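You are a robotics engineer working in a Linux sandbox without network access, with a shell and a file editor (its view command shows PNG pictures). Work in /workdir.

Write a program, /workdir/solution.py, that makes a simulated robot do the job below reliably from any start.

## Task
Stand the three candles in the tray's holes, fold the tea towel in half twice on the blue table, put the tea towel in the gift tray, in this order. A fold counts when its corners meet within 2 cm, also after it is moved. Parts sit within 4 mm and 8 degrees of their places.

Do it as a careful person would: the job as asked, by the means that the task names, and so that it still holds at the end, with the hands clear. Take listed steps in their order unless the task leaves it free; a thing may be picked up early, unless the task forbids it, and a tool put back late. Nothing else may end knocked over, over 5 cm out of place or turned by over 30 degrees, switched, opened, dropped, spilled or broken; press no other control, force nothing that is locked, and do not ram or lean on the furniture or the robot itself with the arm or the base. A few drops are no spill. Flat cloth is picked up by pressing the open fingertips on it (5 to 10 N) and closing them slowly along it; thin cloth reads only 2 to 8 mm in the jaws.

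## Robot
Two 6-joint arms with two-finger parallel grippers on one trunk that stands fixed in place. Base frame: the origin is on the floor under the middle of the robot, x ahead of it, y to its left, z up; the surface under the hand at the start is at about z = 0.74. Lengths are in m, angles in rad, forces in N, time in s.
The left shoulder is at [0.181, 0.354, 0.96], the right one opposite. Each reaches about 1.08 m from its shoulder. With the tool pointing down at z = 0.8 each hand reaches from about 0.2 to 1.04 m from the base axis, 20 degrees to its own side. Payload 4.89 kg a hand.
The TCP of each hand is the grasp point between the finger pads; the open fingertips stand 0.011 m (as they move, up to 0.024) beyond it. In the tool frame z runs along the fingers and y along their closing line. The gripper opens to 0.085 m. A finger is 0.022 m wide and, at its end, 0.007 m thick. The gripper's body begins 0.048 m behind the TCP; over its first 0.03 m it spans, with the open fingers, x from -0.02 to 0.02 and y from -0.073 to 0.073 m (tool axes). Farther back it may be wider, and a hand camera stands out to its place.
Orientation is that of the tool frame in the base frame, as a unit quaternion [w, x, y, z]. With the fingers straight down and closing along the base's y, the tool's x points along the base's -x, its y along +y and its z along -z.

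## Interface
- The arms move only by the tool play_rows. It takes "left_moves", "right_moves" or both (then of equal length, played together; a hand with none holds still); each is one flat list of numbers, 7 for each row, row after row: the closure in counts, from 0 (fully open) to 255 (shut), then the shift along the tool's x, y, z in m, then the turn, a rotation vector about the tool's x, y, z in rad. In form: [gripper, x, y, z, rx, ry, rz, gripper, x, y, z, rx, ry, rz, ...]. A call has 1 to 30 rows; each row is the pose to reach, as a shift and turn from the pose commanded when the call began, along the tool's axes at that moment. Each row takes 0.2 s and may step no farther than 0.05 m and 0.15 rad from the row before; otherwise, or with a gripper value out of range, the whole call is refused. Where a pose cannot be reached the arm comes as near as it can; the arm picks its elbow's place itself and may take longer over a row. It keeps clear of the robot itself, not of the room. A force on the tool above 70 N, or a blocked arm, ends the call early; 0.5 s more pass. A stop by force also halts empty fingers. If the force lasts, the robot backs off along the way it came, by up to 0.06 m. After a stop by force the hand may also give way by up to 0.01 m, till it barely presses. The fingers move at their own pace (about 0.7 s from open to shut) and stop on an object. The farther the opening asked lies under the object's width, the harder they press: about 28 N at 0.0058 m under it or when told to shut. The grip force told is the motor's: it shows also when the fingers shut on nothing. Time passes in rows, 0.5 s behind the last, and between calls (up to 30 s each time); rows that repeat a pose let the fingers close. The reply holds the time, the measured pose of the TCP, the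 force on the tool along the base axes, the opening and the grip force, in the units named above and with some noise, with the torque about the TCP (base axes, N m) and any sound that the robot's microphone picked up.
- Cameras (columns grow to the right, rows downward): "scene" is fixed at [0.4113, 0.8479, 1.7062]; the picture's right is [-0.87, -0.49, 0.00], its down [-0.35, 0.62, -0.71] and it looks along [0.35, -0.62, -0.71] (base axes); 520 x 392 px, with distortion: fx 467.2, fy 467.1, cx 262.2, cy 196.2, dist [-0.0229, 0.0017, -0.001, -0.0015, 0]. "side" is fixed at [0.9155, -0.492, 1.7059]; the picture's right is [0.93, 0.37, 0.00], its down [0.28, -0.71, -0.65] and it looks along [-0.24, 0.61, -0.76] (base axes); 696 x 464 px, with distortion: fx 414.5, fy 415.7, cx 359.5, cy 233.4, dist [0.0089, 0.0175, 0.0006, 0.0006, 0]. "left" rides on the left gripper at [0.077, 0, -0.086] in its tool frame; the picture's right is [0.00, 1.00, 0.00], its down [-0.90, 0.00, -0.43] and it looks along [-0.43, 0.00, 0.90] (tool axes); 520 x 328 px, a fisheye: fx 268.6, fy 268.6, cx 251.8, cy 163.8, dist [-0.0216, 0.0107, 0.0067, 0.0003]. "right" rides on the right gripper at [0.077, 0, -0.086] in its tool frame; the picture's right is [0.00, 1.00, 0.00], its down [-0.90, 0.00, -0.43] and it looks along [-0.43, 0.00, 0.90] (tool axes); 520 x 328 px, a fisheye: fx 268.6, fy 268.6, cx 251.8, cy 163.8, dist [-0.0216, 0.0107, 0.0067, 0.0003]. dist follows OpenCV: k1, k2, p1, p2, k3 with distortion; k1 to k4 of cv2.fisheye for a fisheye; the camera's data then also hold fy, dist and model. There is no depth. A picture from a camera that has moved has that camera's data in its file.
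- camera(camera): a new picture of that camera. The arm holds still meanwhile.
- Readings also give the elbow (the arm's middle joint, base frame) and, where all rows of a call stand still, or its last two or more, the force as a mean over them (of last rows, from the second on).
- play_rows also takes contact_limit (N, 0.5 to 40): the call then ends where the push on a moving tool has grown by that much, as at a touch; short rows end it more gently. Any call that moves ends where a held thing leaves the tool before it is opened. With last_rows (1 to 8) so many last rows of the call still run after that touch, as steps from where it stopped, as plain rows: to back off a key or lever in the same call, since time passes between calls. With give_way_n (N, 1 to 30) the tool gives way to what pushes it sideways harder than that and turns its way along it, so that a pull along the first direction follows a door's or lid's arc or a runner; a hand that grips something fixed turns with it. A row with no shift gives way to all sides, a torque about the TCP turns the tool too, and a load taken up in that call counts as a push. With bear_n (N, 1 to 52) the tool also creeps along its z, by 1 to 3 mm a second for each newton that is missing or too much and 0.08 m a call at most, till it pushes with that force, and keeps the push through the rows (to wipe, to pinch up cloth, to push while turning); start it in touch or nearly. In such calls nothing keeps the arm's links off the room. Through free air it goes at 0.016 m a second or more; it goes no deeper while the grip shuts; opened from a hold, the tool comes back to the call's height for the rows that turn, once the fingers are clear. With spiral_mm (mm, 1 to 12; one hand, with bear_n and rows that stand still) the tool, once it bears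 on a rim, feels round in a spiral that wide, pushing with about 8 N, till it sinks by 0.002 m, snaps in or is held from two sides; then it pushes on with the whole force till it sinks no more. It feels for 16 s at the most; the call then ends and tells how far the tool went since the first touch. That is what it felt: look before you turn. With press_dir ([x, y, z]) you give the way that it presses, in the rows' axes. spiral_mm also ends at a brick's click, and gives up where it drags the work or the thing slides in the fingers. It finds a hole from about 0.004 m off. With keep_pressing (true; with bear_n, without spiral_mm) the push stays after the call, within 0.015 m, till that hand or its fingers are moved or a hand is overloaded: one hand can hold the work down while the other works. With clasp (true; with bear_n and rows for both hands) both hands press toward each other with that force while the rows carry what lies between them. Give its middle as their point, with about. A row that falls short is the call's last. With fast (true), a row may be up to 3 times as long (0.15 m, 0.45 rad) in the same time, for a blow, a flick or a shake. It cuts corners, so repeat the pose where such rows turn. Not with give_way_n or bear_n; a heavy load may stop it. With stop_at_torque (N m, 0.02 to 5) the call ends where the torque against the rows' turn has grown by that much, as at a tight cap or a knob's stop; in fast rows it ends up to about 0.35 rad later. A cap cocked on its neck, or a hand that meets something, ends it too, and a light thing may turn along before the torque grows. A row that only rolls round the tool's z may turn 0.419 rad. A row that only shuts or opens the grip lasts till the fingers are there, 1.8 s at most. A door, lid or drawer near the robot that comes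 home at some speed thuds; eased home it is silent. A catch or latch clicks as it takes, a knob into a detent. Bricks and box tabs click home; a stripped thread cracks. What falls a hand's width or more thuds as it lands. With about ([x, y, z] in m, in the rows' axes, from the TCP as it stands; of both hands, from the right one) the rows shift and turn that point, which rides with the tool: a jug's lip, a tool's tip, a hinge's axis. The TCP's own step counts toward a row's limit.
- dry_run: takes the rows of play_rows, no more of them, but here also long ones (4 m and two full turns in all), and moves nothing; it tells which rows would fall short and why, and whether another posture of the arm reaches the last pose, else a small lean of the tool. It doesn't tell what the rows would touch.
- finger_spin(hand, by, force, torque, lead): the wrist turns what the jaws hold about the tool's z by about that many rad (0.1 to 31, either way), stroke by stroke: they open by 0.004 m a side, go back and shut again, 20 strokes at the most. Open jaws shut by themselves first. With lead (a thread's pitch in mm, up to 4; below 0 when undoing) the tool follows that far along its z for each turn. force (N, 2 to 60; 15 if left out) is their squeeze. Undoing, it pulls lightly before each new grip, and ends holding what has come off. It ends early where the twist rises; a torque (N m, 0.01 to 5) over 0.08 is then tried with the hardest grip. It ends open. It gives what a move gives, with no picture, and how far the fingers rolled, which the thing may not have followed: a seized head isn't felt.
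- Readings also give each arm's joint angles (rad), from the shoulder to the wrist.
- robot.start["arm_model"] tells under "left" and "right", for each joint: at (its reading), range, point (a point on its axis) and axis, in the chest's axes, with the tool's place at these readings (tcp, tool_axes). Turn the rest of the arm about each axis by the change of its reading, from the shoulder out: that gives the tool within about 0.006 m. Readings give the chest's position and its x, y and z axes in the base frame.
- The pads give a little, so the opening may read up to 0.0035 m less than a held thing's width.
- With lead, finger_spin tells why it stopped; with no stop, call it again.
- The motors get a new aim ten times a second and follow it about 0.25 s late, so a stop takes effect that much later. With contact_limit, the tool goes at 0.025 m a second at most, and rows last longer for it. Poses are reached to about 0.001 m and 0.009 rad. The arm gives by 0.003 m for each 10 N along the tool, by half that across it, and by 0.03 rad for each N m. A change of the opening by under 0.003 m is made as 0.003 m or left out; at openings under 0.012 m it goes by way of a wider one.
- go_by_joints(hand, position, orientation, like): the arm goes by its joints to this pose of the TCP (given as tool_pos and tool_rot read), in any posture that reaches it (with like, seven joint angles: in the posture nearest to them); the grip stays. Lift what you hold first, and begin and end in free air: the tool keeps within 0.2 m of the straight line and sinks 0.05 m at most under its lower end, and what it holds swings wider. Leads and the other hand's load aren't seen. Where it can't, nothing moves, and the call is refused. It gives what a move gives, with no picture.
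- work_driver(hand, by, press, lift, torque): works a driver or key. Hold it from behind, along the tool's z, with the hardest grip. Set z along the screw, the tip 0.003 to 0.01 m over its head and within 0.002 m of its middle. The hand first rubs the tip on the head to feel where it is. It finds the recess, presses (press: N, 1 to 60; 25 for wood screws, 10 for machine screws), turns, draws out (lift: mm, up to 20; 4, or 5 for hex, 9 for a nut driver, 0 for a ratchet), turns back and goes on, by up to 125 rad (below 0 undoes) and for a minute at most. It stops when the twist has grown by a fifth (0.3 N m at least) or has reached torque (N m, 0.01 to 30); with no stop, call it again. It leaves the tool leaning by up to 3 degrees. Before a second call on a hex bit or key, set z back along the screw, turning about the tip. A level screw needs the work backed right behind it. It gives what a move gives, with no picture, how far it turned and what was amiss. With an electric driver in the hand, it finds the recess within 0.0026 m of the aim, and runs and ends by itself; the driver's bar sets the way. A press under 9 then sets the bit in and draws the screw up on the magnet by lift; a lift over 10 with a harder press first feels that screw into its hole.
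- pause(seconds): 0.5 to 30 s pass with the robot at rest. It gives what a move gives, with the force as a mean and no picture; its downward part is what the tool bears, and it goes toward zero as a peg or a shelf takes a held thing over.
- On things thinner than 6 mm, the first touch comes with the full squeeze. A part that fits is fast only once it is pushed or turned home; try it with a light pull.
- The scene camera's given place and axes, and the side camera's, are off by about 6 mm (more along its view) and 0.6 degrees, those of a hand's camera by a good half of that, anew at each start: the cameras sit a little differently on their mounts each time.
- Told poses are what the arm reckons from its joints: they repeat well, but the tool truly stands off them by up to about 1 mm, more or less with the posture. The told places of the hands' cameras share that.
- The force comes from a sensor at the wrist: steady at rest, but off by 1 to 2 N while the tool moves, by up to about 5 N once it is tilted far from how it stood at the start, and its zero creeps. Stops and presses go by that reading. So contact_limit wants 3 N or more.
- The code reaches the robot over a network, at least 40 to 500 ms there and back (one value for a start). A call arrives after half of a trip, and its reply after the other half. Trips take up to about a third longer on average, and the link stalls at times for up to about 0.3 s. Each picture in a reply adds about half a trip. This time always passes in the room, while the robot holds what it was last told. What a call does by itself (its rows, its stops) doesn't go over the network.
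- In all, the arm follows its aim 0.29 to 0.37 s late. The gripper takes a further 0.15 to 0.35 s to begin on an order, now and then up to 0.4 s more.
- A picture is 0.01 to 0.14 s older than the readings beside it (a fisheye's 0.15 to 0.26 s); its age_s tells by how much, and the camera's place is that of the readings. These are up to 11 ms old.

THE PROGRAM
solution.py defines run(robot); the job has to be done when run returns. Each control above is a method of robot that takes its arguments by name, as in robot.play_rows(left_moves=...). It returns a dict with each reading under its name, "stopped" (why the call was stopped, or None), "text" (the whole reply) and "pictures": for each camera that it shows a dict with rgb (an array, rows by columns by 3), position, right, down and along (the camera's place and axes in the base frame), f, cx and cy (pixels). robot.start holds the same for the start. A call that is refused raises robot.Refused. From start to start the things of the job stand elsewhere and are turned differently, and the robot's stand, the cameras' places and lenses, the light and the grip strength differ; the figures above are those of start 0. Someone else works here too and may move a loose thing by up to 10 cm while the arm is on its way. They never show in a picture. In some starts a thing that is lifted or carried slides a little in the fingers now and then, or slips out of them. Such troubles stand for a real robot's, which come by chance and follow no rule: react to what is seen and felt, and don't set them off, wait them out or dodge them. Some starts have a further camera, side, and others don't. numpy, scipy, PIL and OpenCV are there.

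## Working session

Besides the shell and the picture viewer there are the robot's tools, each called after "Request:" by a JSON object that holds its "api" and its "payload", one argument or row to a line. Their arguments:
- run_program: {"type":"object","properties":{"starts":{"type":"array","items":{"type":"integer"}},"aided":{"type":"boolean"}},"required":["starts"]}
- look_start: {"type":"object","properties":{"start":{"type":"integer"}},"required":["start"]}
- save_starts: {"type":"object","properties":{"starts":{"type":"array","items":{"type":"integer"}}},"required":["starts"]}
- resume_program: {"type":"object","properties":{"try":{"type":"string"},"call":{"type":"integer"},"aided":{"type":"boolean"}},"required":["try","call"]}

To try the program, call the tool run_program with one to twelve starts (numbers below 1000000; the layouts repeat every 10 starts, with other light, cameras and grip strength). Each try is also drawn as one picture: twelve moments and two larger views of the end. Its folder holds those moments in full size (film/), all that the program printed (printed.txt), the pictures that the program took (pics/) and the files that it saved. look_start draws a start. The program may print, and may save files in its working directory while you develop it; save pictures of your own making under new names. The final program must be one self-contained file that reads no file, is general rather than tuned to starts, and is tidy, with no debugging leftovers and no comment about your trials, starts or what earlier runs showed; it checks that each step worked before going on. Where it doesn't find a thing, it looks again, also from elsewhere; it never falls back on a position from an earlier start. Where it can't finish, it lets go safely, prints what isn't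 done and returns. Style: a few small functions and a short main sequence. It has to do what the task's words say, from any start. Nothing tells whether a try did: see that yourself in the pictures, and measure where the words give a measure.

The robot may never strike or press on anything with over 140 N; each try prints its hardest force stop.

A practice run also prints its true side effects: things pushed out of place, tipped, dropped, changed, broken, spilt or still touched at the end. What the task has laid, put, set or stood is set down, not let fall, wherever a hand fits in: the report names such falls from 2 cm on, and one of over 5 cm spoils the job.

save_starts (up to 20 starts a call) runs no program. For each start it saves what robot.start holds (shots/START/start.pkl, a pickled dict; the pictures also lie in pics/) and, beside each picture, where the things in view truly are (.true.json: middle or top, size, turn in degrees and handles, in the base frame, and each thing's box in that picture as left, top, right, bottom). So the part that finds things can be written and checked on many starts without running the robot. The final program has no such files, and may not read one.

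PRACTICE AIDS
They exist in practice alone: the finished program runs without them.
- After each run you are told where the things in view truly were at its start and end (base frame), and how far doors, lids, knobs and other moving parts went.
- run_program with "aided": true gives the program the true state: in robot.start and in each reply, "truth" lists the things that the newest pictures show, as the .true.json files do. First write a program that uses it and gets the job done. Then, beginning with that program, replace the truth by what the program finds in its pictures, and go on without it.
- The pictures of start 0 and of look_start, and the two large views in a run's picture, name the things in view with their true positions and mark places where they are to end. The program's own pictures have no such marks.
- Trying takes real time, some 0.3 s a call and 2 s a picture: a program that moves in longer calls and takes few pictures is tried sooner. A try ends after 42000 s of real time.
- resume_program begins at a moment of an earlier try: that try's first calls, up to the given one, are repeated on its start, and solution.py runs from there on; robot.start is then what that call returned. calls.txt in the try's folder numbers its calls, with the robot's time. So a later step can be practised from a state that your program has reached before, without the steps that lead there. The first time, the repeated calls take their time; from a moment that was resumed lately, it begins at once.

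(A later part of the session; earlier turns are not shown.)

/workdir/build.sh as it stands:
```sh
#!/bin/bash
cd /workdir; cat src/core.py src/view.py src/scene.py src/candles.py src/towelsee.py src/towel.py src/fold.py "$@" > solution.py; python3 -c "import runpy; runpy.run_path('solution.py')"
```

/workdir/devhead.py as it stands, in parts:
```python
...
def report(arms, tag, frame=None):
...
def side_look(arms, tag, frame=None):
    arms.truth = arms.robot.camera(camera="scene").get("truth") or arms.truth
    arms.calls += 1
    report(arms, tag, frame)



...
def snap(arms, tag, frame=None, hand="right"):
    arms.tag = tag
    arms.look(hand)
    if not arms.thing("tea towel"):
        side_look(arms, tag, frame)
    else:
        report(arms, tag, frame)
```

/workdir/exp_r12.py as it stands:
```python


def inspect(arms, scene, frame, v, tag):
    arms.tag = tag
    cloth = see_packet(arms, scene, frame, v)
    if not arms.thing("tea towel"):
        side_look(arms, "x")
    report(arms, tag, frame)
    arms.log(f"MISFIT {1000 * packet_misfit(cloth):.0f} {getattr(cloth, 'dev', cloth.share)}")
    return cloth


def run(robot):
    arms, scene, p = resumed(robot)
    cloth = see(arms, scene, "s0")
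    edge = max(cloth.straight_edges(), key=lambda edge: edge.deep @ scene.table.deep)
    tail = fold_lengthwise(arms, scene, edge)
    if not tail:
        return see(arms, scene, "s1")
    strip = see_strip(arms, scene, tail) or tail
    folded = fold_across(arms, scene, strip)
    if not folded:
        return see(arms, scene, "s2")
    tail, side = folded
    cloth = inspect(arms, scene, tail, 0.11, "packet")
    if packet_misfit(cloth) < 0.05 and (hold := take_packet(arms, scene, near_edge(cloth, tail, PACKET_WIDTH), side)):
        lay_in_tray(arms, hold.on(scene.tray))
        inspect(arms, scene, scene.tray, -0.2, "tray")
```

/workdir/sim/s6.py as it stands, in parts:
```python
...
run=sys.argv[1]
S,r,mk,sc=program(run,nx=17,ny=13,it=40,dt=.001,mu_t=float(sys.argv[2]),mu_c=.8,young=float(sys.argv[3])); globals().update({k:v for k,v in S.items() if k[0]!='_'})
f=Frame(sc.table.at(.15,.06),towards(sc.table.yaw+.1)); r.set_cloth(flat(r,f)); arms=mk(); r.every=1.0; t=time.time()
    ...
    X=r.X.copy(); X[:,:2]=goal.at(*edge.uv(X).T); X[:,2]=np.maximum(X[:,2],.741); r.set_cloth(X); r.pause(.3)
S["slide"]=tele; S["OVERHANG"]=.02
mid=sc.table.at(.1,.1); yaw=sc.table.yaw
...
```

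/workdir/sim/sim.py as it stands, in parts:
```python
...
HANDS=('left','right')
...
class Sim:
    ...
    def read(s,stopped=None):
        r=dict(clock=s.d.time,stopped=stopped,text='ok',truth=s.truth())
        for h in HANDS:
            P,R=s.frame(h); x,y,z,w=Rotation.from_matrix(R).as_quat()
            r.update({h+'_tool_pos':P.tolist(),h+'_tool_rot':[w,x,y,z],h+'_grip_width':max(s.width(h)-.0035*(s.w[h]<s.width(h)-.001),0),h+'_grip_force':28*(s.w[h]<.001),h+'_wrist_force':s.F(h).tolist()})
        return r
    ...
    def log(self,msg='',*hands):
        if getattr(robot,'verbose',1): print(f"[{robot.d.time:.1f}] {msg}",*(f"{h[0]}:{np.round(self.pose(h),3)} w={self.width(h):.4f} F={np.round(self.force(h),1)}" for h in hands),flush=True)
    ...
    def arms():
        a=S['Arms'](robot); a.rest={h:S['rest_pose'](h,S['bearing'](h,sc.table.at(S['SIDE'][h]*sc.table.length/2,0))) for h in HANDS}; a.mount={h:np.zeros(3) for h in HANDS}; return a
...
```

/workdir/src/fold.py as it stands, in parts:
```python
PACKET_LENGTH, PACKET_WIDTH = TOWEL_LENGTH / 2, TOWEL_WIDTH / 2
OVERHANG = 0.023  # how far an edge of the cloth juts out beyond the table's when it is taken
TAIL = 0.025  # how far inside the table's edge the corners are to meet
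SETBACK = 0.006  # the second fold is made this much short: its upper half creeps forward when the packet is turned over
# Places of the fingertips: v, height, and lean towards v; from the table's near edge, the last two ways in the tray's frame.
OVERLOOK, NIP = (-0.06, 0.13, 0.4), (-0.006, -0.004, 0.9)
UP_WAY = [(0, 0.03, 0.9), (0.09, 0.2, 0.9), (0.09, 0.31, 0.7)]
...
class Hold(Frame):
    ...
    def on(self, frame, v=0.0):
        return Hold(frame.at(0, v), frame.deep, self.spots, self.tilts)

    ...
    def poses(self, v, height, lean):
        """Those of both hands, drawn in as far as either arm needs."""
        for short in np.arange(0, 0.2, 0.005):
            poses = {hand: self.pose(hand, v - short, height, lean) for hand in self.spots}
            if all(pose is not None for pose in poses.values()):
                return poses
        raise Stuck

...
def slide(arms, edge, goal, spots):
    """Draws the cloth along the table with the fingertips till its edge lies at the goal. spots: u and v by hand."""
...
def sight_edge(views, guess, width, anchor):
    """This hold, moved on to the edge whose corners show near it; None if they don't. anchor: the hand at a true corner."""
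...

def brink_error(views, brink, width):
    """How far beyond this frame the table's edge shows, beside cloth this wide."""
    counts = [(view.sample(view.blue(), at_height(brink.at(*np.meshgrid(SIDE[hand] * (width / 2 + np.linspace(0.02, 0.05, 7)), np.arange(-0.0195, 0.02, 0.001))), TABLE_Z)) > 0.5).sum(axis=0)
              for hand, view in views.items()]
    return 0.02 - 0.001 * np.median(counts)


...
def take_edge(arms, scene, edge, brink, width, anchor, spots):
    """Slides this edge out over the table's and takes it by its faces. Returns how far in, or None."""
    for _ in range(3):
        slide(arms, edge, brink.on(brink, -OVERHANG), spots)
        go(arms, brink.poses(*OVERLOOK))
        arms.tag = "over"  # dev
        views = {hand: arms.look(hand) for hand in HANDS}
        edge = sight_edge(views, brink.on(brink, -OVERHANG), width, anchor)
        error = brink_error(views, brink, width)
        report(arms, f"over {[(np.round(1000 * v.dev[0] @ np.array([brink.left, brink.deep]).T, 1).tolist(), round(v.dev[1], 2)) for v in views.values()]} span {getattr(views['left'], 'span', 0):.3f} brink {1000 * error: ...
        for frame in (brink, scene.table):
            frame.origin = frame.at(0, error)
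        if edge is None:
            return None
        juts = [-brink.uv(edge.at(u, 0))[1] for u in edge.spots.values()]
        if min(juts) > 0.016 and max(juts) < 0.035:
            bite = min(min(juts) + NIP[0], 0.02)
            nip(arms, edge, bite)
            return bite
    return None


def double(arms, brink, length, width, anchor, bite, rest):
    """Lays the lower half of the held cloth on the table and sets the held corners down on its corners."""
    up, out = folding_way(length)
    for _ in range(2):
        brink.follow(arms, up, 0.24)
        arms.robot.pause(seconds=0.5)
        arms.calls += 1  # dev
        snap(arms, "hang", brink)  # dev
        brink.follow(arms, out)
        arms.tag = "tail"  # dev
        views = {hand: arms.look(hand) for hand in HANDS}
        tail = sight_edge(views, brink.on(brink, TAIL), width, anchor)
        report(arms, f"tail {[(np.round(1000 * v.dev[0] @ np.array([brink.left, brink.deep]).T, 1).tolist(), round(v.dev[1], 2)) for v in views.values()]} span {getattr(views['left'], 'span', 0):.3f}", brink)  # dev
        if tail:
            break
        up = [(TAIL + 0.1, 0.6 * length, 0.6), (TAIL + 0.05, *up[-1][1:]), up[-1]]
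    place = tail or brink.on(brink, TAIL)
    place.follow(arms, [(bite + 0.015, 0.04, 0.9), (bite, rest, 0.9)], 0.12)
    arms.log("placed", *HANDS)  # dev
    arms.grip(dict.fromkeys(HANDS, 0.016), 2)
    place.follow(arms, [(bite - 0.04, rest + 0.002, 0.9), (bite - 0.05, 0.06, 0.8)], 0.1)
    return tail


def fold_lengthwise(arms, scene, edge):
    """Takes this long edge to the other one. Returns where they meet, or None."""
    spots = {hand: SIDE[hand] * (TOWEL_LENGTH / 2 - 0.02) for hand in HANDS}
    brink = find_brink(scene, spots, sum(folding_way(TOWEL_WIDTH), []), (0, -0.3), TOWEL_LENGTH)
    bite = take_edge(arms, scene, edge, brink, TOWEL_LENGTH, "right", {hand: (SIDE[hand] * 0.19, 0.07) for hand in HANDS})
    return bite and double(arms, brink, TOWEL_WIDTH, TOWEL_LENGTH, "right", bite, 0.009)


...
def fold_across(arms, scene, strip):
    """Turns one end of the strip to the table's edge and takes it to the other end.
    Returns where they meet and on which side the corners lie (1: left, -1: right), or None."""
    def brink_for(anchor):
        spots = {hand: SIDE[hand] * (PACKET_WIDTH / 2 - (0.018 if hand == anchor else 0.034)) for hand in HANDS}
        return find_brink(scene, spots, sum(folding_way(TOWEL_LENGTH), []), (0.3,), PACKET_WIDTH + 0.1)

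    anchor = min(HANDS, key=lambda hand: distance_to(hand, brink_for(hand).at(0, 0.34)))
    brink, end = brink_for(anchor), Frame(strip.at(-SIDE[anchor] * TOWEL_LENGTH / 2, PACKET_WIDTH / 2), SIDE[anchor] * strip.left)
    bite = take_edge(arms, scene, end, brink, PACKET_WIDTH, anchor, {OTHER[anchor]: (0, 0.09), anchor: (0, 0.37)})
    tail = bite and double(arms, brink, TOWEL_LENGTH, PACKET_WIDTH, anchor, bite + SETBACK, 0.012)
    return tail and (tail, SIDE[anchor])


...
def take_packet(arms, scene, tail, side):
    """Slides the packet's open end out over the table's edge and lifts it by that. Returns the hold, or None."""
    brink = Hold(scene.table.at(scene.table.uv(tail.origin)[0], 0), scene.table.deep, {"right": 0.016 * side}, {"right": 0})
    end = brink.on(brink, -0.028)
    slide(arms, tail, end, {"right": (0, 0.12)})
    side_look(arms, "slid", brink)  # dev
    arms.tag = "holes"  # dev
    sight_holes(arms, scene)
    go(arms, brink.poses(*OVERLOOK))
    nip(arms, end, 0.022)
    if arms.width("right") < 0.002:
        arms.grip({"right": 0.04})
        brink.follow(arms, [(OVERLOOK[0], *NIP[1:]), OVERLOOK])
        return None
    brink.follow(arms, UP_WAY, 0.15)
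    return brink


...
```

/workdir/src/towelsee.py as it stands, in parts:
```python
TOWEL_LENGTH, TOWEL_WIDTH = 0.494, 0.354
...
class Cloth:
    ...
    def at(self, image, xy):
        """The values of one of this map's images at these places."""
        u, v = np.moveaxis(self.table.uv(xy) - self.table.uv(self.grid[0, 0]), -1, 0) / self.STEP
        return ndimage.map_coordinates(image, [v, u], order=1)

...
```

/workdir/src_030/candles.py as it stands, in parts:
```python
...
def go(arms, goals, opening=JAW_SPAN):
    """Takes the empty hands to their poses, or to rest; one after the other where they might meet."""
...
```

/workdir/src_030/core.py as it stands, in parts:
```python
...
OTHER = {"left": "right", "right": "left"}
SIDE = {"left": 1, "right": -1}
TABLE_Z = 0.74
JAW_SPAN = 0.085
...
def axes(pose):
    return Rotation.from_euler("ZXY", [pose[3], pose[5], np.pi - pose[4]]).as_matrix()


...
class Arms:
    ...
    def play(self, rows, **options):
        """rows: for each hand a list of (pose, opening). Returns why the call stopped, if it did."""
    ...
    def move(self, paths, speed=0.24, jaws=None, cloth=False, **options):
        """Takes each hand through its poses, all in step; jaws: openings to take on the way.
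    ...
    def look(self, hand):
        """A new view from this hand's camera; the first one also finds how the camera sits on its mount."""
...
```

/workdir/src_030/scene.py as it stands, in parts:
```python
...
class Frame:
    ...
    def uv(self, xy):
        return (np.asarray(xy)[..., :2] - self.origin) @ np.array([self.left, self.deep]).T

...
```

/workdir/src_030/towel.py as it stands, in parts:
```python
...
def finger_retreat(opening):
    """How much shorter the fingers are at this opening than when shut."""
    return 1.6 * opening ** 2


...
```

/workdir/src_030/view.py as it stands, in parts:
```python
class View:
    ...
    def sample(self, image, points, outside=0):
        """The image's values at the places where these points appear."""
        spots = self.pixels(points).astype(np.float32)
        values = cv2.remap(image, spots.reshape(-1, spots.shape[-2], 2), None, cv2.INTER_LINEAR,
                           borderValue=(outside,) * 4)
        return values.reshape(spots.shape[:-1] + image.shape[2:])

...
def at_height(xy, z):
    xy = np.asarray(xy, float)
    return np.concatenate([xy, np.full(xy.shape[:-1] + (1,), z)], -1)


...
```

View /workdir/pics/m.png

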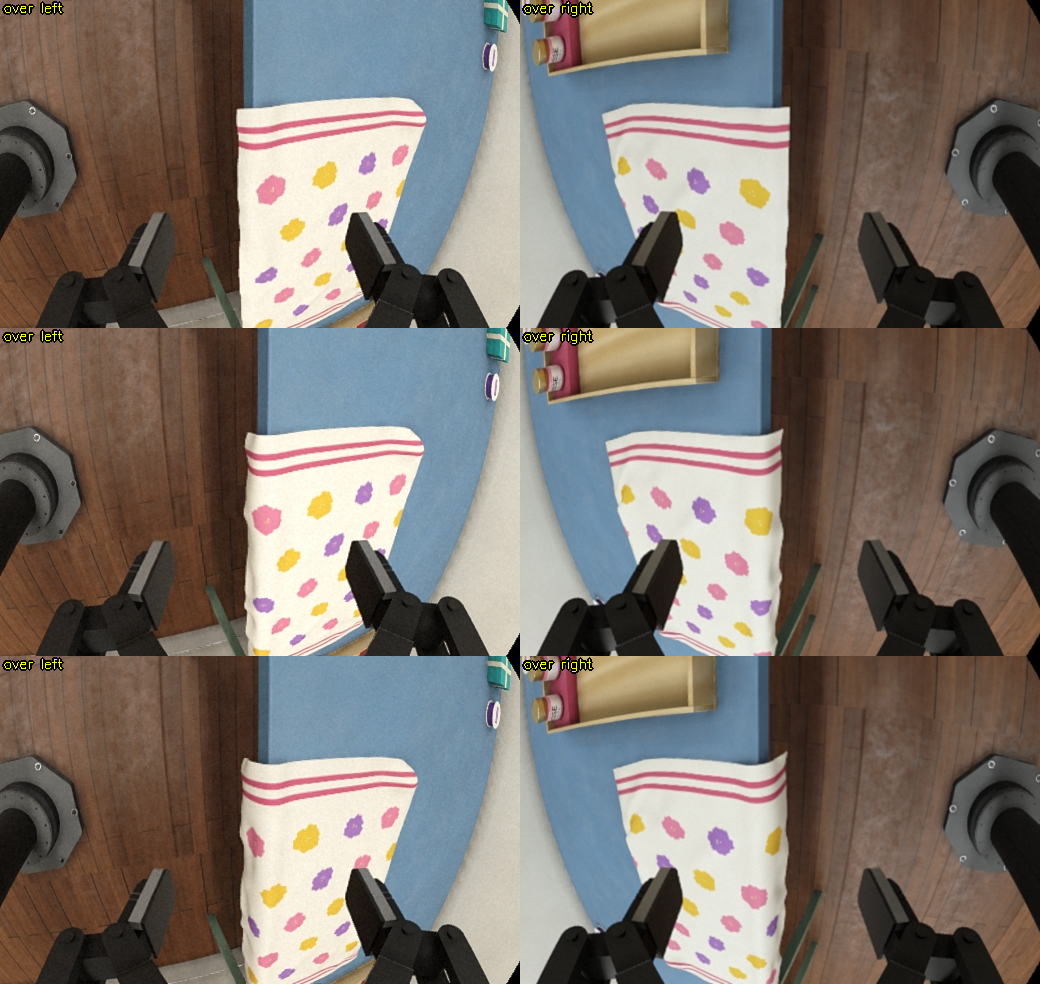

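```bash
cd /workdir && pkill -f s6.py; python3 - <<'E'
s=open('src/fold.py').read()
s=s.replace("OVERHANG = 0.023  # how far an edge of the cloth juts out beyond the table's when it is taken",
"OVERHANG = 0.018  # how far an edge of the cloth juts out beyond the table's when it is taken: more would hang down")
s=s.replace("OVERLOOK, NIP = (-0.06, 0.13, 0.4), (-0.006, -0.004, 0.9)","OVERLOOK, POISED, NIP = (0.04, 0.13, 0), (-0.06, 0.11, 0.5), (0.002, 0.002, 0.9)")
i=s.index('def brink_error'); j=s.index('def double')
s=s[:i]+'''def mend_table(table, views):
    """Moves the table's frame on to its near edge, as that shows under these cameras."""
    errors = []
    for view in views:
        u, offsets = table.uv(view.position)[0], np.arange(-0.0145, 0.015, 0.001)
        blue = view.sample(view.blue(), at_height(table.at(*np.meshgrid(u + np.linspace(-0.06, 0.06, 13), offsets)), TABLE_Z)) > 0.5
        errors += list(offsets[blue.argmax(axis=0)][blue.any(axis=0) & ~blue[0]] - 0.0005)
        view.brink = np.median(offsets[blue.argmax(axis=0)]) - 0.0005  # dev
    table.origin = table.at(0, np.median(errors or [0]))


def nip(arms, brink):
    """Brings the lower fingers up under the jutting edge and shuts the upper ones on it."""
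    def pose(hand, opening, back=0.0, down=0.0):
        shut = brink.poses(NIP[0] - back, NIP[1] - down, NIP[2])[hand]
        tool = axes(shut)
        return shut + np.r_[tool @ (0, np.sign(tool[2, 1]) * opening / 2, finger_retreat(opening)), 0, 0, 0]

    go(arms, brink.poses(*POISED))
    arms.move({hand: [pose(hand, JAW_SPAN, *off) for off in ((0.045, 0.036), (0.006, 0.036), (0.006, 0.036), (0.006, 0.005))] for hand in brink.spots})
    arms.log("under", *brink.spots)  # dev
    arms.play({hand: [(pose(hand, share * JAW_SPAN, 0.006 * share, 0.005 * share), max(share - 0.2, 0.2) * JAW_SPAN) for share in (1, 0.8, 0.6, 0.4, 0.2, 0)]
               + [(pose(hand, 0), 0)] * 2 for hand in brink.spots})
    arms.log("nipped", *brink.spots)  # dev


def take_edge(arms, scene, edge, brink, width, anchor, spots):
    """Slides this edge out over the table's and takes it by its faces. Returns the hold, or None."""
    if edge.deep @ brink.deep < 0.97 or brink.uv(edge.origin)[1] > 0.15:
        slide(arms, edge, brink.on(brink, TAIL), spots)
        edge = brink.on(brink, TAIL)
    go(arms, brink.on(edge).poses(*OVERLOOK))
    arms.tag = "over"  # dev
    views = {hand: arms.look(hand) for hand in HANDS}
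    mend_table(scene.table, views.values())
    brink = brink.on(brink, brink.uv(scene.table.origin)[1])
    guess, edge = edge, sight_edge(views, brink.on(edge), width, anchor)
    report(arms, f"over {[(np.round(1000 * v.dev[0] @ np.array([guess.left, guess.deep]).T, 1).tolist(), round(float(v.dev[1]), 2), round(1000 * float(v.brink), 1)) for v in views.values()]} span {getattr(views['left'], 'span', 0):.3f}", edge or guess)  # dev
    if edge is None:
        return None
    slide(arms, edge, brink.on(brink, -OVERHANG), spots)
    side_look(arms, "jut", brink)  # dev
    nip(arms, brink)
    snap(arms, "nip", brink)  # dev
    return brink


'''+s[j:]
s=s.replace('''def double(arms, brink, length, width, anchor, bite, rest):''','''def double(arms, brink, length, width, anchor, setback, rest):''')
s=s.replace("    place = tail or brink.on(brink, TAIL)\n","    place, bite = tail or brink.on(brink, TAIL), OVERHANG + NIP[0] + setback\n")
s=s.replace('''    bite = take_edge(arms, scene, edge, brink, TOWEL_LENGTH, "right", {hand: (SIDE[hand] * 0.19, 0.07) for hand in HANDS})
    return bite and double(arms, brink, TOWEL_WIDTH, TOWEL_LENGTH, "right", bite, 0.009)''','''    hold = take_edge(arms, scene, edge, brink, TOWEL_LENGTH, "right", {hand: (SIDE[hand] * 0.19, 0.06) for hand in HANDS})
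    return hold and double(arms, hold, TOWEL_WIDTH, TOWEL_LENGTH, "right", 0, 0.009)''')
s=s.replace('''    bite = take_edge(arms, scene, end, brink, PACKET_WIDTH, anchor, {OTHER[anchor]: (0, 0.09), anchor: (0, 0.37)})
    tail = bite and double(arms, brink, TOWEL_LENGTH, PACKET_WIDTH, anchor, bite + SETBACK, 0.012)''','''    hold = take_edge(arms, scene, end, brink, PACKET_WIDTH, anchor, {OTHER[anchor]: (0, 0.09), anchor: (0, 0.36)})
    tail = hold and double(arms, hold, TOWEL_LENGTH, PACKET_WIDTH, anchor, SETBACK, 0.012)''')
s=s.replace('''    end = brink.on(brink, -0.028)
    slide(arms, tail, end, {"right": (0, 0.12)})''','''    slide(arms, tail, brink.on(brink, -OVERHANG - SETBACK / 2), {"right": (0, 0.12)})''')
s=s.replace('''    go(arms, brink.poses(*OVERLOOK))
    nip(arms, end, 0.022)''','''    nip(arms, brink)''')
s=s.replace("[(OVERLOOK[0], *NIP[1:]), OVERLOOK]","[(POISED[0], *NIP[1:]), POISED]")
open('src/fold.py','w').write(s)
E
./build.sh scenes.py devhead.py exp_r12.py; cd sim; sed -i 's/; S\["OVERHANG"\]=.02//; s/,dt=.001//' s6.py; timeout 400 python3 s6.py 030_start126 .5 2e6 2>&1 | cut -c1-300
```

```text
[3.2] == over [([0.4, -0.6], 0.41, -0.0), ([-0.4, -0.1], 0.41, -0.0)] span 0.495: [[-247, 0, 0], [247, 1, 0], [247, 355, 0], [-247, 354, 0]] open 0 top 0.741 pairs [354, 354, 494, 494, 608, 608]
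[3.5] == jut: [[-246, -15, -14], [247, -14, -14], [247, 337, 0], [-247, 336, 0]] open 0 top 0.741 pairs [351, 351, 494, 494, 606, 606]
[7.2] under l:[ 0.592  0.222  0.786 -1.571  0.     0.9  ] w=0.0850 F=[-0.1 -0.  -0. ] r:[ 0.592 -0.232  0.786  1.571 -0.    -0.9  ] w=0.0850 F=[ 0. -0. -0.]
[9.5] nipped l:[ 0.563  0.222  0.764 -1.571 -0.     0.9  ] w=0.0000 F=[-0. -0. -0.] r:[ 0.563 -0.232  0.764  1.571  0.    -0.9  ] w=0.0000 F=[-0.  0. -0.]
[9.5] == nip: [[-246, -17, 14], [246, -17, 9], [247, 337, 0], [-247, 336, 0]] open 0 top 0.755 pairs [353, 354, 492, 494, 606, 607]
[12.6] == hang: [[-239, -82, 358], [-114, -46, -83], [-17, -107, -203], [-393, -56, 46]] open 0 top 1.099 pairs [166, 307, 349, 454, 459, 603]
[17.2] == tail [([2.4, -29.4], np.float64(0.0)), ([3.6, -23.5], np.float64(0.0))] span 0.000: [[-433, -319, -33573], [-221, -42, -33235], [-327, 250, -33406], [-531, -32, -33754]] open 0 top -32.494 pairs [353, 354, 486, 492, 602, 605]
[20.4] == hang: [[-406, -319, -69469], [-216, -45, -69106], [-326, 249, -69270], [-519, -26, -69632]] open 0 top -68.365 pairs [354, 354, 494, 494, 608, 608]
[25.0] == tail [([2.4, -29.4], np.float64(0.0)), ([3.6, -23.5], np.float64(0.0))] span 0.000: [[-407, -319, -120055], [-216, -45, -119692], [-329, 249, -119853], [-520, -25, -120217]] open 0 top -118.951 pairs [354, 354, 494, 494, 608, 608]
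[26.7] placed l:[ 0.606  0.222  0.772 -1.571  0.     0.9  ] w=0.0000 F=[-0. -0. -0.] r:[ 0.606 -0.232  0.772  1.571  0.    -0.9  ] w=0.0000 F=[-0. -0. -0.]
Traceback (most recent call last):
  File "/workdir/sim/s6.py", line 13, in <module>
    tail=fold_lengthwise(arms,sc,f); film('f1_'+run); strip=see_strip(arms,sc,tail); print(time.time()-t)
                                                            ~~~~~~~~~^^^^^^^^^^^^^^
  File "src/fold.py", line 206, in see_strip
    targets = {hand: at_height(tail.at(0.17 * SIDE[hand], 0.09), TABLE_Z) for hand in HANDS}
                               ^^^^^^^
AttributeError: 'NoneType' object has no attribute 'at'
```

```bash
cd /workdir; ls; wc -l src/*.py; cat build.sh
```

```text
brief.py
build.sh
dev.py
dev2.py
devhead.py
exp.py
exp_013.py
exp_017.py
exp_030.py
exp_m.py
exp_probe.py
exp_r1.py
exp_r10.py
exp_r11.py
exp_r12.py
exp_r2.py
exp_r3.py
exp_r4.py
exp_r5.py
exp_r6.py
exp_r7.py
exp_r8.py
exp_r9.py
fold2.py
kin_check.py
lg.sh
mkscenes.py
mock.py
mock2.py
mock3.py
mock4.py
mont.py
old
pics
rig.py
runs
scenes.py
shots
sim
solution.py
src
src_011
src_013
src_017
src_024
src_029
src_030
stages.py
start0
t1.py
t10.py
t11.py
t12.py
t13.py
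t14.py
t15.py
t16.py
t17.py
t18.py
t19.py
t2.py
t20.py
t21.py
t22.py
t23.py
t24.py
t25.py
t26.py
t27.py
t28.py
t29.py
t3.py
t30.py
t31.py
t32.py
t33.py
t34.py
t35.py
t36.py
t37.py
t38.py
t39.py
t4.py
t40.py
t41.py
t42.py
t43.py
t44.py
t45.py
t5.py
t6.py
t7.py
t8.py
t9.py
  334 src/candles.py
  235 src/core.py
  269 src/fold.py
  180 src/scene.py
  290 src/towel.py
  146 src/towelsee.py
  112 src/view.py
 1566 total
#!/bin/bash
cd /workdir; cat src/core.py src/view.py src/scene.py src/candles.py src/towelsee.py src/towel.py src/fold.py "$@" > solution.py; python3 -c "import runpy; runpy.run_path('solution.py')"
```

```bash
cd /workdir; cat src/fold.py; cat exp_r12.py; cat devhead.py
```

```text
PACKET_LENGTH, PACKET_WIDTH = TOWEL_LENGTH / 2, TOWEL_WIDTH / 2
OVERHANG = 0.018  # how far an edge of the cloth juts out beyond the table's when it is taken: more would hang down
TAIL = 0.025  # how far inside the table's edge the corners are to meet
SETBACK = 0.006  # the second fold is made this much short: its upper half creeps forward when the packet is turned over

# Places of the fingertips: v, height, and lean towards v; from the table's near edge, the last two ways in the tray's frame.
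OVERLOOK, POISED, NIP = (0.04, 0.13, 0), (-0.06, 0.11, 0.5), (0.002, 0.002, 0.9)
UP_WAY = [(0, 0.03, 0.9), (0.09, 0.2, 0.9), (0.09, 0.31, 0.7)]
DOWN_WAY = [(-0.3, 0.31, 0.5), (-0.41, 0.31, 0.5), (-0.41, 0.225, 0.5), (-0.3, 0.19, 0.3), (-0.2, 0.11, 0.1), (-0.12, 0.04, 0),
            (-0.095, 0.017, -0.1)]
OFF_WAY = [(-0.085, 0.03, -0.05), (-0.085, 0.1, 0)]


class Hold(Frame):
    """A frame at an edge of the cloth, v into it. spots: the u of each hand; tilts: how far it points towards the other."""

    def __init__(self, origin, deep, spots, tilts):
        super().__init__(origin, deep)
        self.spots, self.tilts = spots, tilts

    def on(self, frame, v=0.0):
        return Hold(frame.at(0, v), frame.deep, self.spots, self.tilts)

    def pose(self, hand, v, height, lean):
        """The shut fingertips at this place, closing along v, and leaning as nearly so as the arm allows; or None."""
        poses = (tip_pose(self.at(self.spots[hand], v), height, self.yaw - SIDE[hand] * np.pi / 2, self.tilts[hand], SIDE[hand] * other)
                 for other in sorted(np.arange(-10, 14) / 10, key=lambda other: abs(other - lean)))
        return next((pose for pose in poses if spare_reach(hand, pose) > 0.006), None)

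    def poses(self, v, height, lean):
        """Those of both hands, drawn in as far as either arm needs."""
        for short in np.arange(0, 0.2, 0.005):
            poses = {hand: self.pose(hand, v - short, height, lean) for hand in self.spots}
            if all(pose is not None for pose in poses.values()):
                return poses
        raise Stuck

    def follow(self, arms, way, speed=0.2):
        stages = [self.poses(*point) for point in way]
        arms.move({hand: [stage[hand] for stage in stages] for hand in self.spots}, speed, cloth=True)


def folding_way(length):
    """Up till the cloth hangs, out over the table's edge till half of it lies on the top, and back above its tail."""
    free, crease = length - 0.017, TAIL + length / 2
    radius = free - length / 2
    return [[(-0.012, 0.05, 0.9), (-0.04, 0.6 * free, 0.6), (-0.08, free, 0.4)],
            [(-0.06, 0.62 * free, 0.6), (crease - 0.08, 0.62 * free, 0.9), (crease - 0.035, 0.72 * free, 0.9), (crease + 0.005, radius, 0.9),
             (crease - 0.4 * radius, 0.85 * radius, 0.8), (TAIL + 0.065, 0.09, 0.5)]]


def find_brink(scene, spots, way, tilts, width):
    """The hold on the table's near edge, with room for cloth this wide, where the arms follow this way best."""
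    def strain(hand, hold):
        poses = [(hold.pose(hand, *point), point[2]) for point in [NIP, NIP, NIP, *way]]
        return sum(2 if pose is None else abs(SIDE[hand] * pose[5] - lean) ** 2 for pose, lean in poses) + 0.1 * abs(hold.tilts[hand] - tilts[0])

    choices = []
    for u in np.arange(-0.4, 0.41, 0.04):
        holds = [Hold(scene.table.at(u, 0), scene.table.deep, spots, dict.fromkeys(spots, tilt)) for tilt in tilts]
        place = holds[0].grid((-width / 2, width / 2 + 0.005), (0.03, 0.4), width / 4)
        if min(free_margin(scene, place).min(), edge_margin(scene, place).min()) > 0.01:
            best = {hand: min((strain(hand, hold), hold.tilts[hand]) for hold in holds) for hand in spots}
            far = max(distance_to(hand, holds[0].at(spot, 0)) for hand, spot in spots.items())
            choices.append((sum(cost for cost, _ in best.values()) + far, Hold(holds[0].origin, holds[0].deep, spots, {hand: tilt for hand, (_, tilt) in best.items()})))
    return min(choices, key=lambda choice: choice[0])[1]


def slide(arms, edge, goal, spots):
    """Draws the cloth along the table with the fingertips till its edge lies at the goal. spots: u and v by hand."""
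    opening, turn = 0.08 * (len(spots) == 1), wrap(goal.yaw - edge.yaw)

    def pose(hand, share):
        frame = Frame(edge.origin + share * (goal.origin - edge.origin), towards(edge.yaw + share * turn))
        yaw = near_bearing(hand, goal.origin, goal.yaw) - (1 - share) * turn
        return reach_tip(hand, frame.at(*spots[hand]), 0.002 - finger_retreat(opening), yaw)

    press_on(arms, {hand: pose(hand, 0) for hand in spots}, opening)
    down = {hand: np.r_[0, 0, arms.aim[hand][2] - pose(hand, 0)[2] - 0.001, 0, 0, 0] for hand in spots}
    arms.move({hand: [pose(hand, share) + down[hand] for share in (*np.linspace(0, 1, 2 + int(8 * abs(turn))), 1)] for hand in spots}, 0.12)
    arms.log("slid", *spots)  # dev
    arms.move({hand: [within_reach(hand, raised(arms.aim[hand], arms.aim[hand][2] + 0.04))] for hand in spots})


def sight_corner(view, place, long, short):
    """Where a corner of the towel lies near this place, from where its two stripes end; None if they don't show."""
    a, b = np.meshgrid(np.add.outer(STRIPES, (-0.006, -0.0015, 0.0015, 0.006)), np.arange(-0.015, 0.034, 0.002))
    weights = (np.tile((-1, 1, 1, -1), 2) * np.sign(b)).ravel() / np.sum(b > 0) * 2
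    marks, red = place + np.outer(a, long) + np.outer(b, short), view.excess("r", "g")
    shift, contrast = best_shift(lambda shifts: view.sample(red, at_height(marks + shifts[:, None], CLOTH_Z + 0.002)) @ weights, 2, 0.045, 31)
    view.dev = shift, contrast  # dev
    return place + shift if contrast > 0.1 else None


def sight_edge(views, guess, width, anchor):
    """This hold, moved on to the edge whose corners show near it; None if they don't. anchor: the hand at a true corner."""
    corners = {}
    for hand, view in views.items():
        sides = -SIDE[hand] * guess.left, guess.deep
        corners[hand] = sight_corner(view, guess.at(SIDE[hand] * width / 2, 0), *sides[::1 if width > TOWEL_WIDTH else -1])
    if any(corner is None for corner in corners.values()):
        return None
    span = corners["left"] - corners["right"]
    views["left"].span = np.linalg.norm(span)  # dev
    if abs(np.linalg.norm(span) - width) > 0.016:
        return None
    return guess.on(Frame(corners[anchor] - SIDE[anchor] * width / 2 * unit(span), -across(span)))


def mend_table(table, views):
    """Moves the table's frame on to its near edge, as that shows under these cameras."""
    errors = []
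    for view in views:
        u, offsets = table.uv(view.position)[0], np.arange(-0.0145, 0.015, 0.001)
        blue = view.sample(view.blue(), at_height(table.at(*np.meshgrid(u + np.linspace(-0.06, 0.06, 13), offsets)), TABLE_Z)) > 0.5
        errors += list(offsets[blue.argmax(axis=0)][blue.any(axis=0) & ~blue[0]] - 0.0005)
        view.brink = np.median(offsets[blue.argmax(axis=0)]) - 0.0005  # dev
    table.origin = table.at(0, np.median(errors or [0]))


def nip(arms, brink):
    """Brings the lower fingers up under the jutting edge and shuts the upper ones on it."""
    def pose(hand, opening, back=0.0, down=0.0):
        shut = brink.poses(NIP[0] - back, NIP[1] - down, NIP[2])[hand]
        tool = axes(shut)
        return shut + np.r_[tool @ (0, np.sign(tool[2, 1]) * opening / 2, finger_retreat(opening)), 0, 0, 0]

    go(arms, brink.poses(*POISED))
    arms.move({hand: [pose(hand, JAW_SPAN, *off) for off in ((0.045, 0.036), (0.006, 0.036), (0.006, 0.036), (0.006, 0.005))] for hand in brink.spots})
    arms.log("under", *brink.spots)  # dev
    arms.play({hand: [(pose(hand, share * JAW_SPAN, 0.006 * share, 0.005 * share), max(share - 0.2, 0.2) * JAW_SPAN) for share in (1, 0.8, 0.6, 0.4, 0.2, 0)]
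               + [(pose(hand, 0), 0)] * 2 for hand in brink.spots})
    arms.log("nipped", *brink.spots)  # dev


def take_edge(arms, scene, edge, brink, width, anchor, spots):
    """Slides this edge out over the table's and takes it by its faces. Returns the hold, or None."""
    if edge.deep @ brink.deep < 0.97 or brink.uv(edge.origin)[1] > 0.15:
        slide(arms, edge, brink.on(brink, TAIL), spots)
        edge = brink.on(brink, TAIL)
    go(arms, brink.on(edge).poses(*OVERLOOK))
    arms.tag = "over"  # dev
    views = {hand: arms.look(hand) for hand in HANDS}
    mend_table(scene.table, views.values())
    brink = brink.on(brink, brink.uv(scene.table.origin)[1])
    guess, edge = edge, sight_edge(views, brink.on(edge), width, anchor)
    report(arms, f"over {[(np.round(1000 * v.dev[0] @ np.array([guess.left, guess.deep]).T, 1).tolist(), round(float(v.dev[1]), 2), round(1000 * float(v.brink), 1)) for v in views.values()]} span {getattr(views['left'], 'span', 0):.3f}", edge or guess)  # dev
    if edge is None:
        return None
    slide(arms, edge, brink.on(brink, -OVERHANG), spots)
    side_look(arms, "jut", brink)  # dev
    nip(arms, brink)
    snap(arms, "nip", brink)  # dev
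    return brink


def double(arms, brink, length, width, anchor, setback, rest):
    """Lays the lower half of the held cloth on the table and sets the held corners down on its corners."""
    up, out = folding_way(length)
    for _ in range(2):
        brink.follow(arms, up, 0.24)
        arms.robot.pause(seconds=0.5)
        arms.calls += 1  # dev
        snap(arms, "hang", brink)  # dev
        brink.follow(arms, out)
        arms.tag = "tail"  # dev
        views = {hand: arms.look(hand) for hand in HANDS}
        tail = sight_edge(views, brink.on(brink, TAIL), width, anchor)
        report(arms, f"tail {[(np.round(1000 * v.dev[0] @ np.array([brink.left, brink.deep]).T, 1).tolist(), round(v.dev[1], 2)) for v in views.values()]} span {getattr(views['left'], 'span', 0):.3f}", brink)  # dev
        if tail:
            break
        up = [(TAIL + 0.1, 0.6 * length, 0.6), (TAIL + 0.05, *up[-1][1:]), up[-1]]
    place, bite = tail or brink.on(brink, TAIL), OVERHANG + NIP[0] + setback
    place.follow(arms, [(bite + 0.015, 0.04, 0.9), (bite, rest, 0.9)], 0.12)
    arms.log("placed", *HANDS)  # dev
    arms.grip(dict.fromkeys(HANDS, 0.016), 2)
    place.follow(arms, [(bite - 0.04, rest + 0.002, 0.9), (bite - 0.05, 0.06, 0.8)], 0.1)
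    return tail


def fold_lengthwise(arms, scene, edge):
    """Takes this long edge to the other one. Returns where they meet, or None."""
    spots = {hand: SIDE[hand] * (TOWEL_LENGTH / 2 - 0.02) for hand in HANDS}
    brink = find_brink(scene, spots, sum(folding_way(TOWEL_WIDTH), []), (0, -0.3), TOWEL_LENGTH)
    hold = take_edge(arms, scene, edge, brink, TOWEL_LENGTH, "right", {hand: (SIDE[hand] * 0.19, 0.06) for hand in HANDS})
    return hold and double(arms, hold, TOWEL_WIDTH, TOWEL_LENGTH, "right", 0, 0.009)


def depth_at(cloth, edge, u):
    """How far the cloth reaches from its straight edge at this place."""
    return 0.02 + cloth.extent(edge.at(u, 0.02), edge.deep)


def near_edge(cloth, guess, width):
    """A frame at the middle of the folded towel's straight edge, which lies near this one."""
    left, right = (guess.at(u, 0.05 - cloth.extent(guess.at(u, 0.05), -guess.deep)) for u in (width / 2 - 0.035, 0.035 - width / 2))
    edge = Frame((left + right) / 2, across(right - left))
    left, right = (cloth.extent(edge.at(0, 0.05), sign * edge.left) for sign in (1, -1))
    return Frame(edge.at((left - right) / 2, 0), edge.deep)


def see_strip(arms, scene, tail):
    """The open edge of the towel that was folded once here; None if its layers don't match."""
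    targets = {hand: at_height(tail.at(0.17 * SIDE[hand], 0.09), TABLE_Z) for hand in HANDS}
    arms.tag = "strip"  # dev
    cloth = Cloth(scene, look_at(arms, targets, 0.36, slant=0.15, offset=0.2))
    if cloth.share < 0.4:
        return None
    edge = near_edge(cloth, tail, TOWEL_LENGTH)
    depths = np.array([depth_at(cloth, edge, u) for u in (-0.21, -0.15, -0.07, 0.07, 0.15, 0.21)])
    length = 2 * cloth.extent(edge.at(0, 0.05), edge.left)
    report(arms, "strip", edge)  # dev
    arms.log(f"STRIP depths {np.round(1000 * depths).astype(int).tolist()} length {length:.3f} corners {[round(float(k.likeness), 2) for k in cloth.corners]}")  # dev
    return edge if 0.163 < depths.min() and depths.max() < 0.1855 and 0.488 < length < 0.505 else None


def fold_across(arms, scene, strip):
    """Turns one end of the strip to the table's edge and takes it to the other end.
    Returns where they meet and on which side the corners lie (1: left, -1: right), or None."""
    def brink_for(anchor):
        spots = {hand: SIDE[hand] * (PACKET_WIDTH / 2 - (0.018 if hand == anchor else 0.034)) for hand in HANDS}
        return find_brink(scene, spots, sum(folding_way(TOWEL_LENGTH), []), (0.3,), PACKET_WIDTH + 0.1)

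    anchor = min(HANDS, key=lambda hand: distance_to(hand, brink_for(hand).at(0, 0.34)))
    brink, end = brink_for(anchor), Frame(strip.at(-SIDE[anchor] * TOWEL_LENGTH / 2, PACKET_WIDTH / 2), SIDE[anchor] * strip.left)
    hold = take_edge(arms, scene, end, brink, PACKET_WIDTH, anchor, {OTHER[anchor]: (0, 0.09), anchor: (0, 0.36)})
    tail = hold and double(arms, hold, TOWEL_LENGTH, PACKET_WIDTH, anchor, SETBACK, 0.012)
    return tail and (tail, SIDE[anchor])


def see_packet(arms, scene, frame, v):
    """The towel as it shows from straight above this place."""
    return Cloth(scene, look_at(arms, {"right": at_height(frame.at(0, v), TABLE_Z)}, 0.36, frame.yaw, 0.0, 0.2))


def packet_misfit(cloth):
    """Roughly how far the layers of the twice folded towel are out of line, from the size of its outline."""
    if not 0.2 < cloth.share < 0.34:
        return np.inf
    _, _, length, width = bounding_box(cloth.points)
    cloth.dev = f"box {1000 * length:.0f} x {1000 * width:.0f} fill {len(cloth.points) * cloth.STEP ** 2 / length / width:.3f}"  # dev
    return 2 * np.hypot(max(length - PACKET_LENGTH - 0.004, 0), max(width - PACKET_WIDTH - 0.002, 0))


def take_packet(arms, scene, tail, side):
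    """Slides the packet's open end out over the table's edge and lifts it by that. Returns the hold, or None."""
    brink = Hold(scene.table.at(scene.table.uv(tail.origin)[0], 0), scene.table.deep, {"right": 0.016 * side}, {"right": 0})
    slide(arms, tail, brink.on(brink, -OVERHANG - SETBACK / 2), {"right": (0, 0.12)})
    side_look(arms, "slid", brink)  # dev
    arms.tag = "holes"  # dev
    sight_holes(arms, scene)
    nip(arms, brink)
    if arms.width("right") < 0.002:
        arms.grip({"right": 0.04})
        brink.follow(arms, [(POISED[0], *NIP[1:]), POISED])
        return None
    brink.follow(arms, UP_WAY, 0.15)
    return brink


def lay_in_tray(arms, hold):
    """Draws the hanging packet over the tray's near rim, so that it lies down turned over."""
    hold.follow(arms, DOWN_WAY, 0.15)
    arms.log("laid", "right")  # dev
    side_look(arms, "held", hold)  # dev
    arms.grip({"right": 0.022})
    hold.follow(arms, OFF_WAY, 0.1)


def inspect(arms, scene, frame, v, tag):
    arms.tag = tag
    cloth = see_packet(arms, scene, frame, v)
    if not arms.thing("tea towel"):
        side_look(arms, "x")
    report(arms, tag, frame)
    arms.log(f"MISFIT {1000 * packet_misfit(cloth):.0f} {getattr(cloth, 'dev', cloth.share)}")
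    return cloth


def run(robot):
    arms, scene, p = resumed(robot)
    cloth = see(arms, scene, "s0")
    edge = max(cloth.straight_edges(), key=lambda edge: edge.deep @ scene.table.deep)
    tail = fold_lengthwise(arms, scene, edge)
    if not tail:
        return see(arms, scene, "s1")
    strip = see_strip(arms, scene, tail) or tail
    folded = fold_across(arms, scene, strip)
    if not folded:
        return see(arms, scene, "s2")
    tail, side = folded
    cloth = inspect(arms, scene, tail, 0.11, "packet")
    if packet_misfit(cloth) < 0.05 and (hold := take_packet(arms, scene, near_edge(cloth, tail, PACKET_WIDTH), side)):
        lay_in_tray(arms, hold.on(scene.tray))
        inspect(arms, scene, scene.tray, -0.2, "tray")


def cloth_truth(arms):
    return np.array(arms.thing("tea towel")[0]["own_corners"])


def report(arms, tag, frame=None):
    if not arms.thing("tea towel"):
        return None
    t = arms.thing("tea towel")[0]
    c = np.array(t["own_corners"])
    apart = np.linalg.norm(c[:, None] - c, axis=-1)
    if frame is not None:
        c[:, :2] = frame.uv(c); c[:, 2] -= CLOTH_Z
    arms.log(f"== {tag}: {np.round(c * 1000).astype(int).tolist()} open {t['lies_open']} top {t['top_z']} pairs {np.sort(np.round(1000 * apart[np.triu_indices(4, 1)]).astype(int)).tolist()}")
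    return np.array(t["own_corners"])


def see(arms, scene, tag, frame=None):
    arms.tag = tag
    cloth = see_towel(arms, scene)
    if not arms.thing("tea towel"):
        side_look(arms, "x")
    cloth.true = report(arms, tag, frame)
    return cloth


def side_look(arms, tag, frame=None):
    arms.truth = arms.robot.camera(camera="scene").get("truth") or arms.truth
    arms.calls += 1
    report(arms, tag, frame)



def resumed(robot):
    robot.start = {**robot.pause(seconds=0.5), "pictures": {}}
    arms = Arms(robot)
    here = arms.pose("right")
    key = min(SCENES, key=lambda k: np.linalg.norm(np.array(SCENES[k]["right"]) - here[:3]) + abs(SCENES[k]["clock"] - arms.readings["clock"]))
    p = SCENES[key]
    table = Frame(*p["table"][:2]); table.length, table.depth = p["table"][2:]
    scene = Scene(table, Frame(*p["tray"]))
    scene.fixtures = spatial.KDTree(np.array(p["back"] + [(9, 9)]))
    arms.rest = {hand: rest_pose(hand, bearing(hand, table.at(SIDE[hand] * table.length / 2, 0))) for hand in HANDS}
    back = np.array(p["back"])
    pickle.dump(dict(table=vars(scene.table), tray=vars(scene.tray), back=back), open("scene.pkl", "wb"))
    arms.log(f"resumed {key}")
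    return arms, scene, p



def snap(arms, tag, frame=None, hand="right"):
    arms.tag = tag
    arms.look(hand)
    if not arms.thing("tea towel"):
        side_look(arms, tag, frame)
    else:
        report(arms, tag, frame)
```

Request:
{"api": "resume_program", "payload": {
  "try": "030_start127",
  "call": 76,
  "aided": true
}}

```text
start 127: the program ran to its end; ended at 234 s after 40 calls; force stops 0; side effects: none; picture: runs/032_start127/film.png
truly, at the start (base frame, m): amber candle middle [0.839, 0.218, 0.775], turned 136.0 degrees; amber candle middle [0.713, 0.262, 0.775], turned 138.0 degrees; amber candle middle [0.827, 0.316, 0.775], turned -84.0 degrees; tea towel middle [0.836, 0.011, 0.764], its own corners [[0.957, 0.085, 0.741], [0.861, -0.041, 0.741], [0.731, -0.012, 0.741], [0.823, 0.062, 0.79]], 23% lying open; blue table top [0.98, -0.08, 0.74], turned -90.0 degrees; gift tray top [0.825, -0.415, 0.745], turned -90.0 degrees; gift tray middle [0.865, -0.415, 0.76], turned -90.0 degrees
truly, at the end (base frame, m): amber candle middle [1.012, -0.414, 0.78], turned 98.0 degrees; amber candle middle [1.011, -0.488, 0.78], turned 92.0 degrees; amber candle middle [1.01, -0.341, 0.78], turned -137.0 degrees; tea towel middle [0.887, 0.057, 0.743], its own corners [[1.072, 0.233, 0.741], [0.64, 0.097, 0.741], [0.644, 0.065, 0.743], [1.085, 0.175, 0.743]], 55% lying open; blue table top [0.98, -0.08, 0.74], turned -90.0 degrees; gift tray top [0.826, -0.414, 0.745], turned -90.0 degrees
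```

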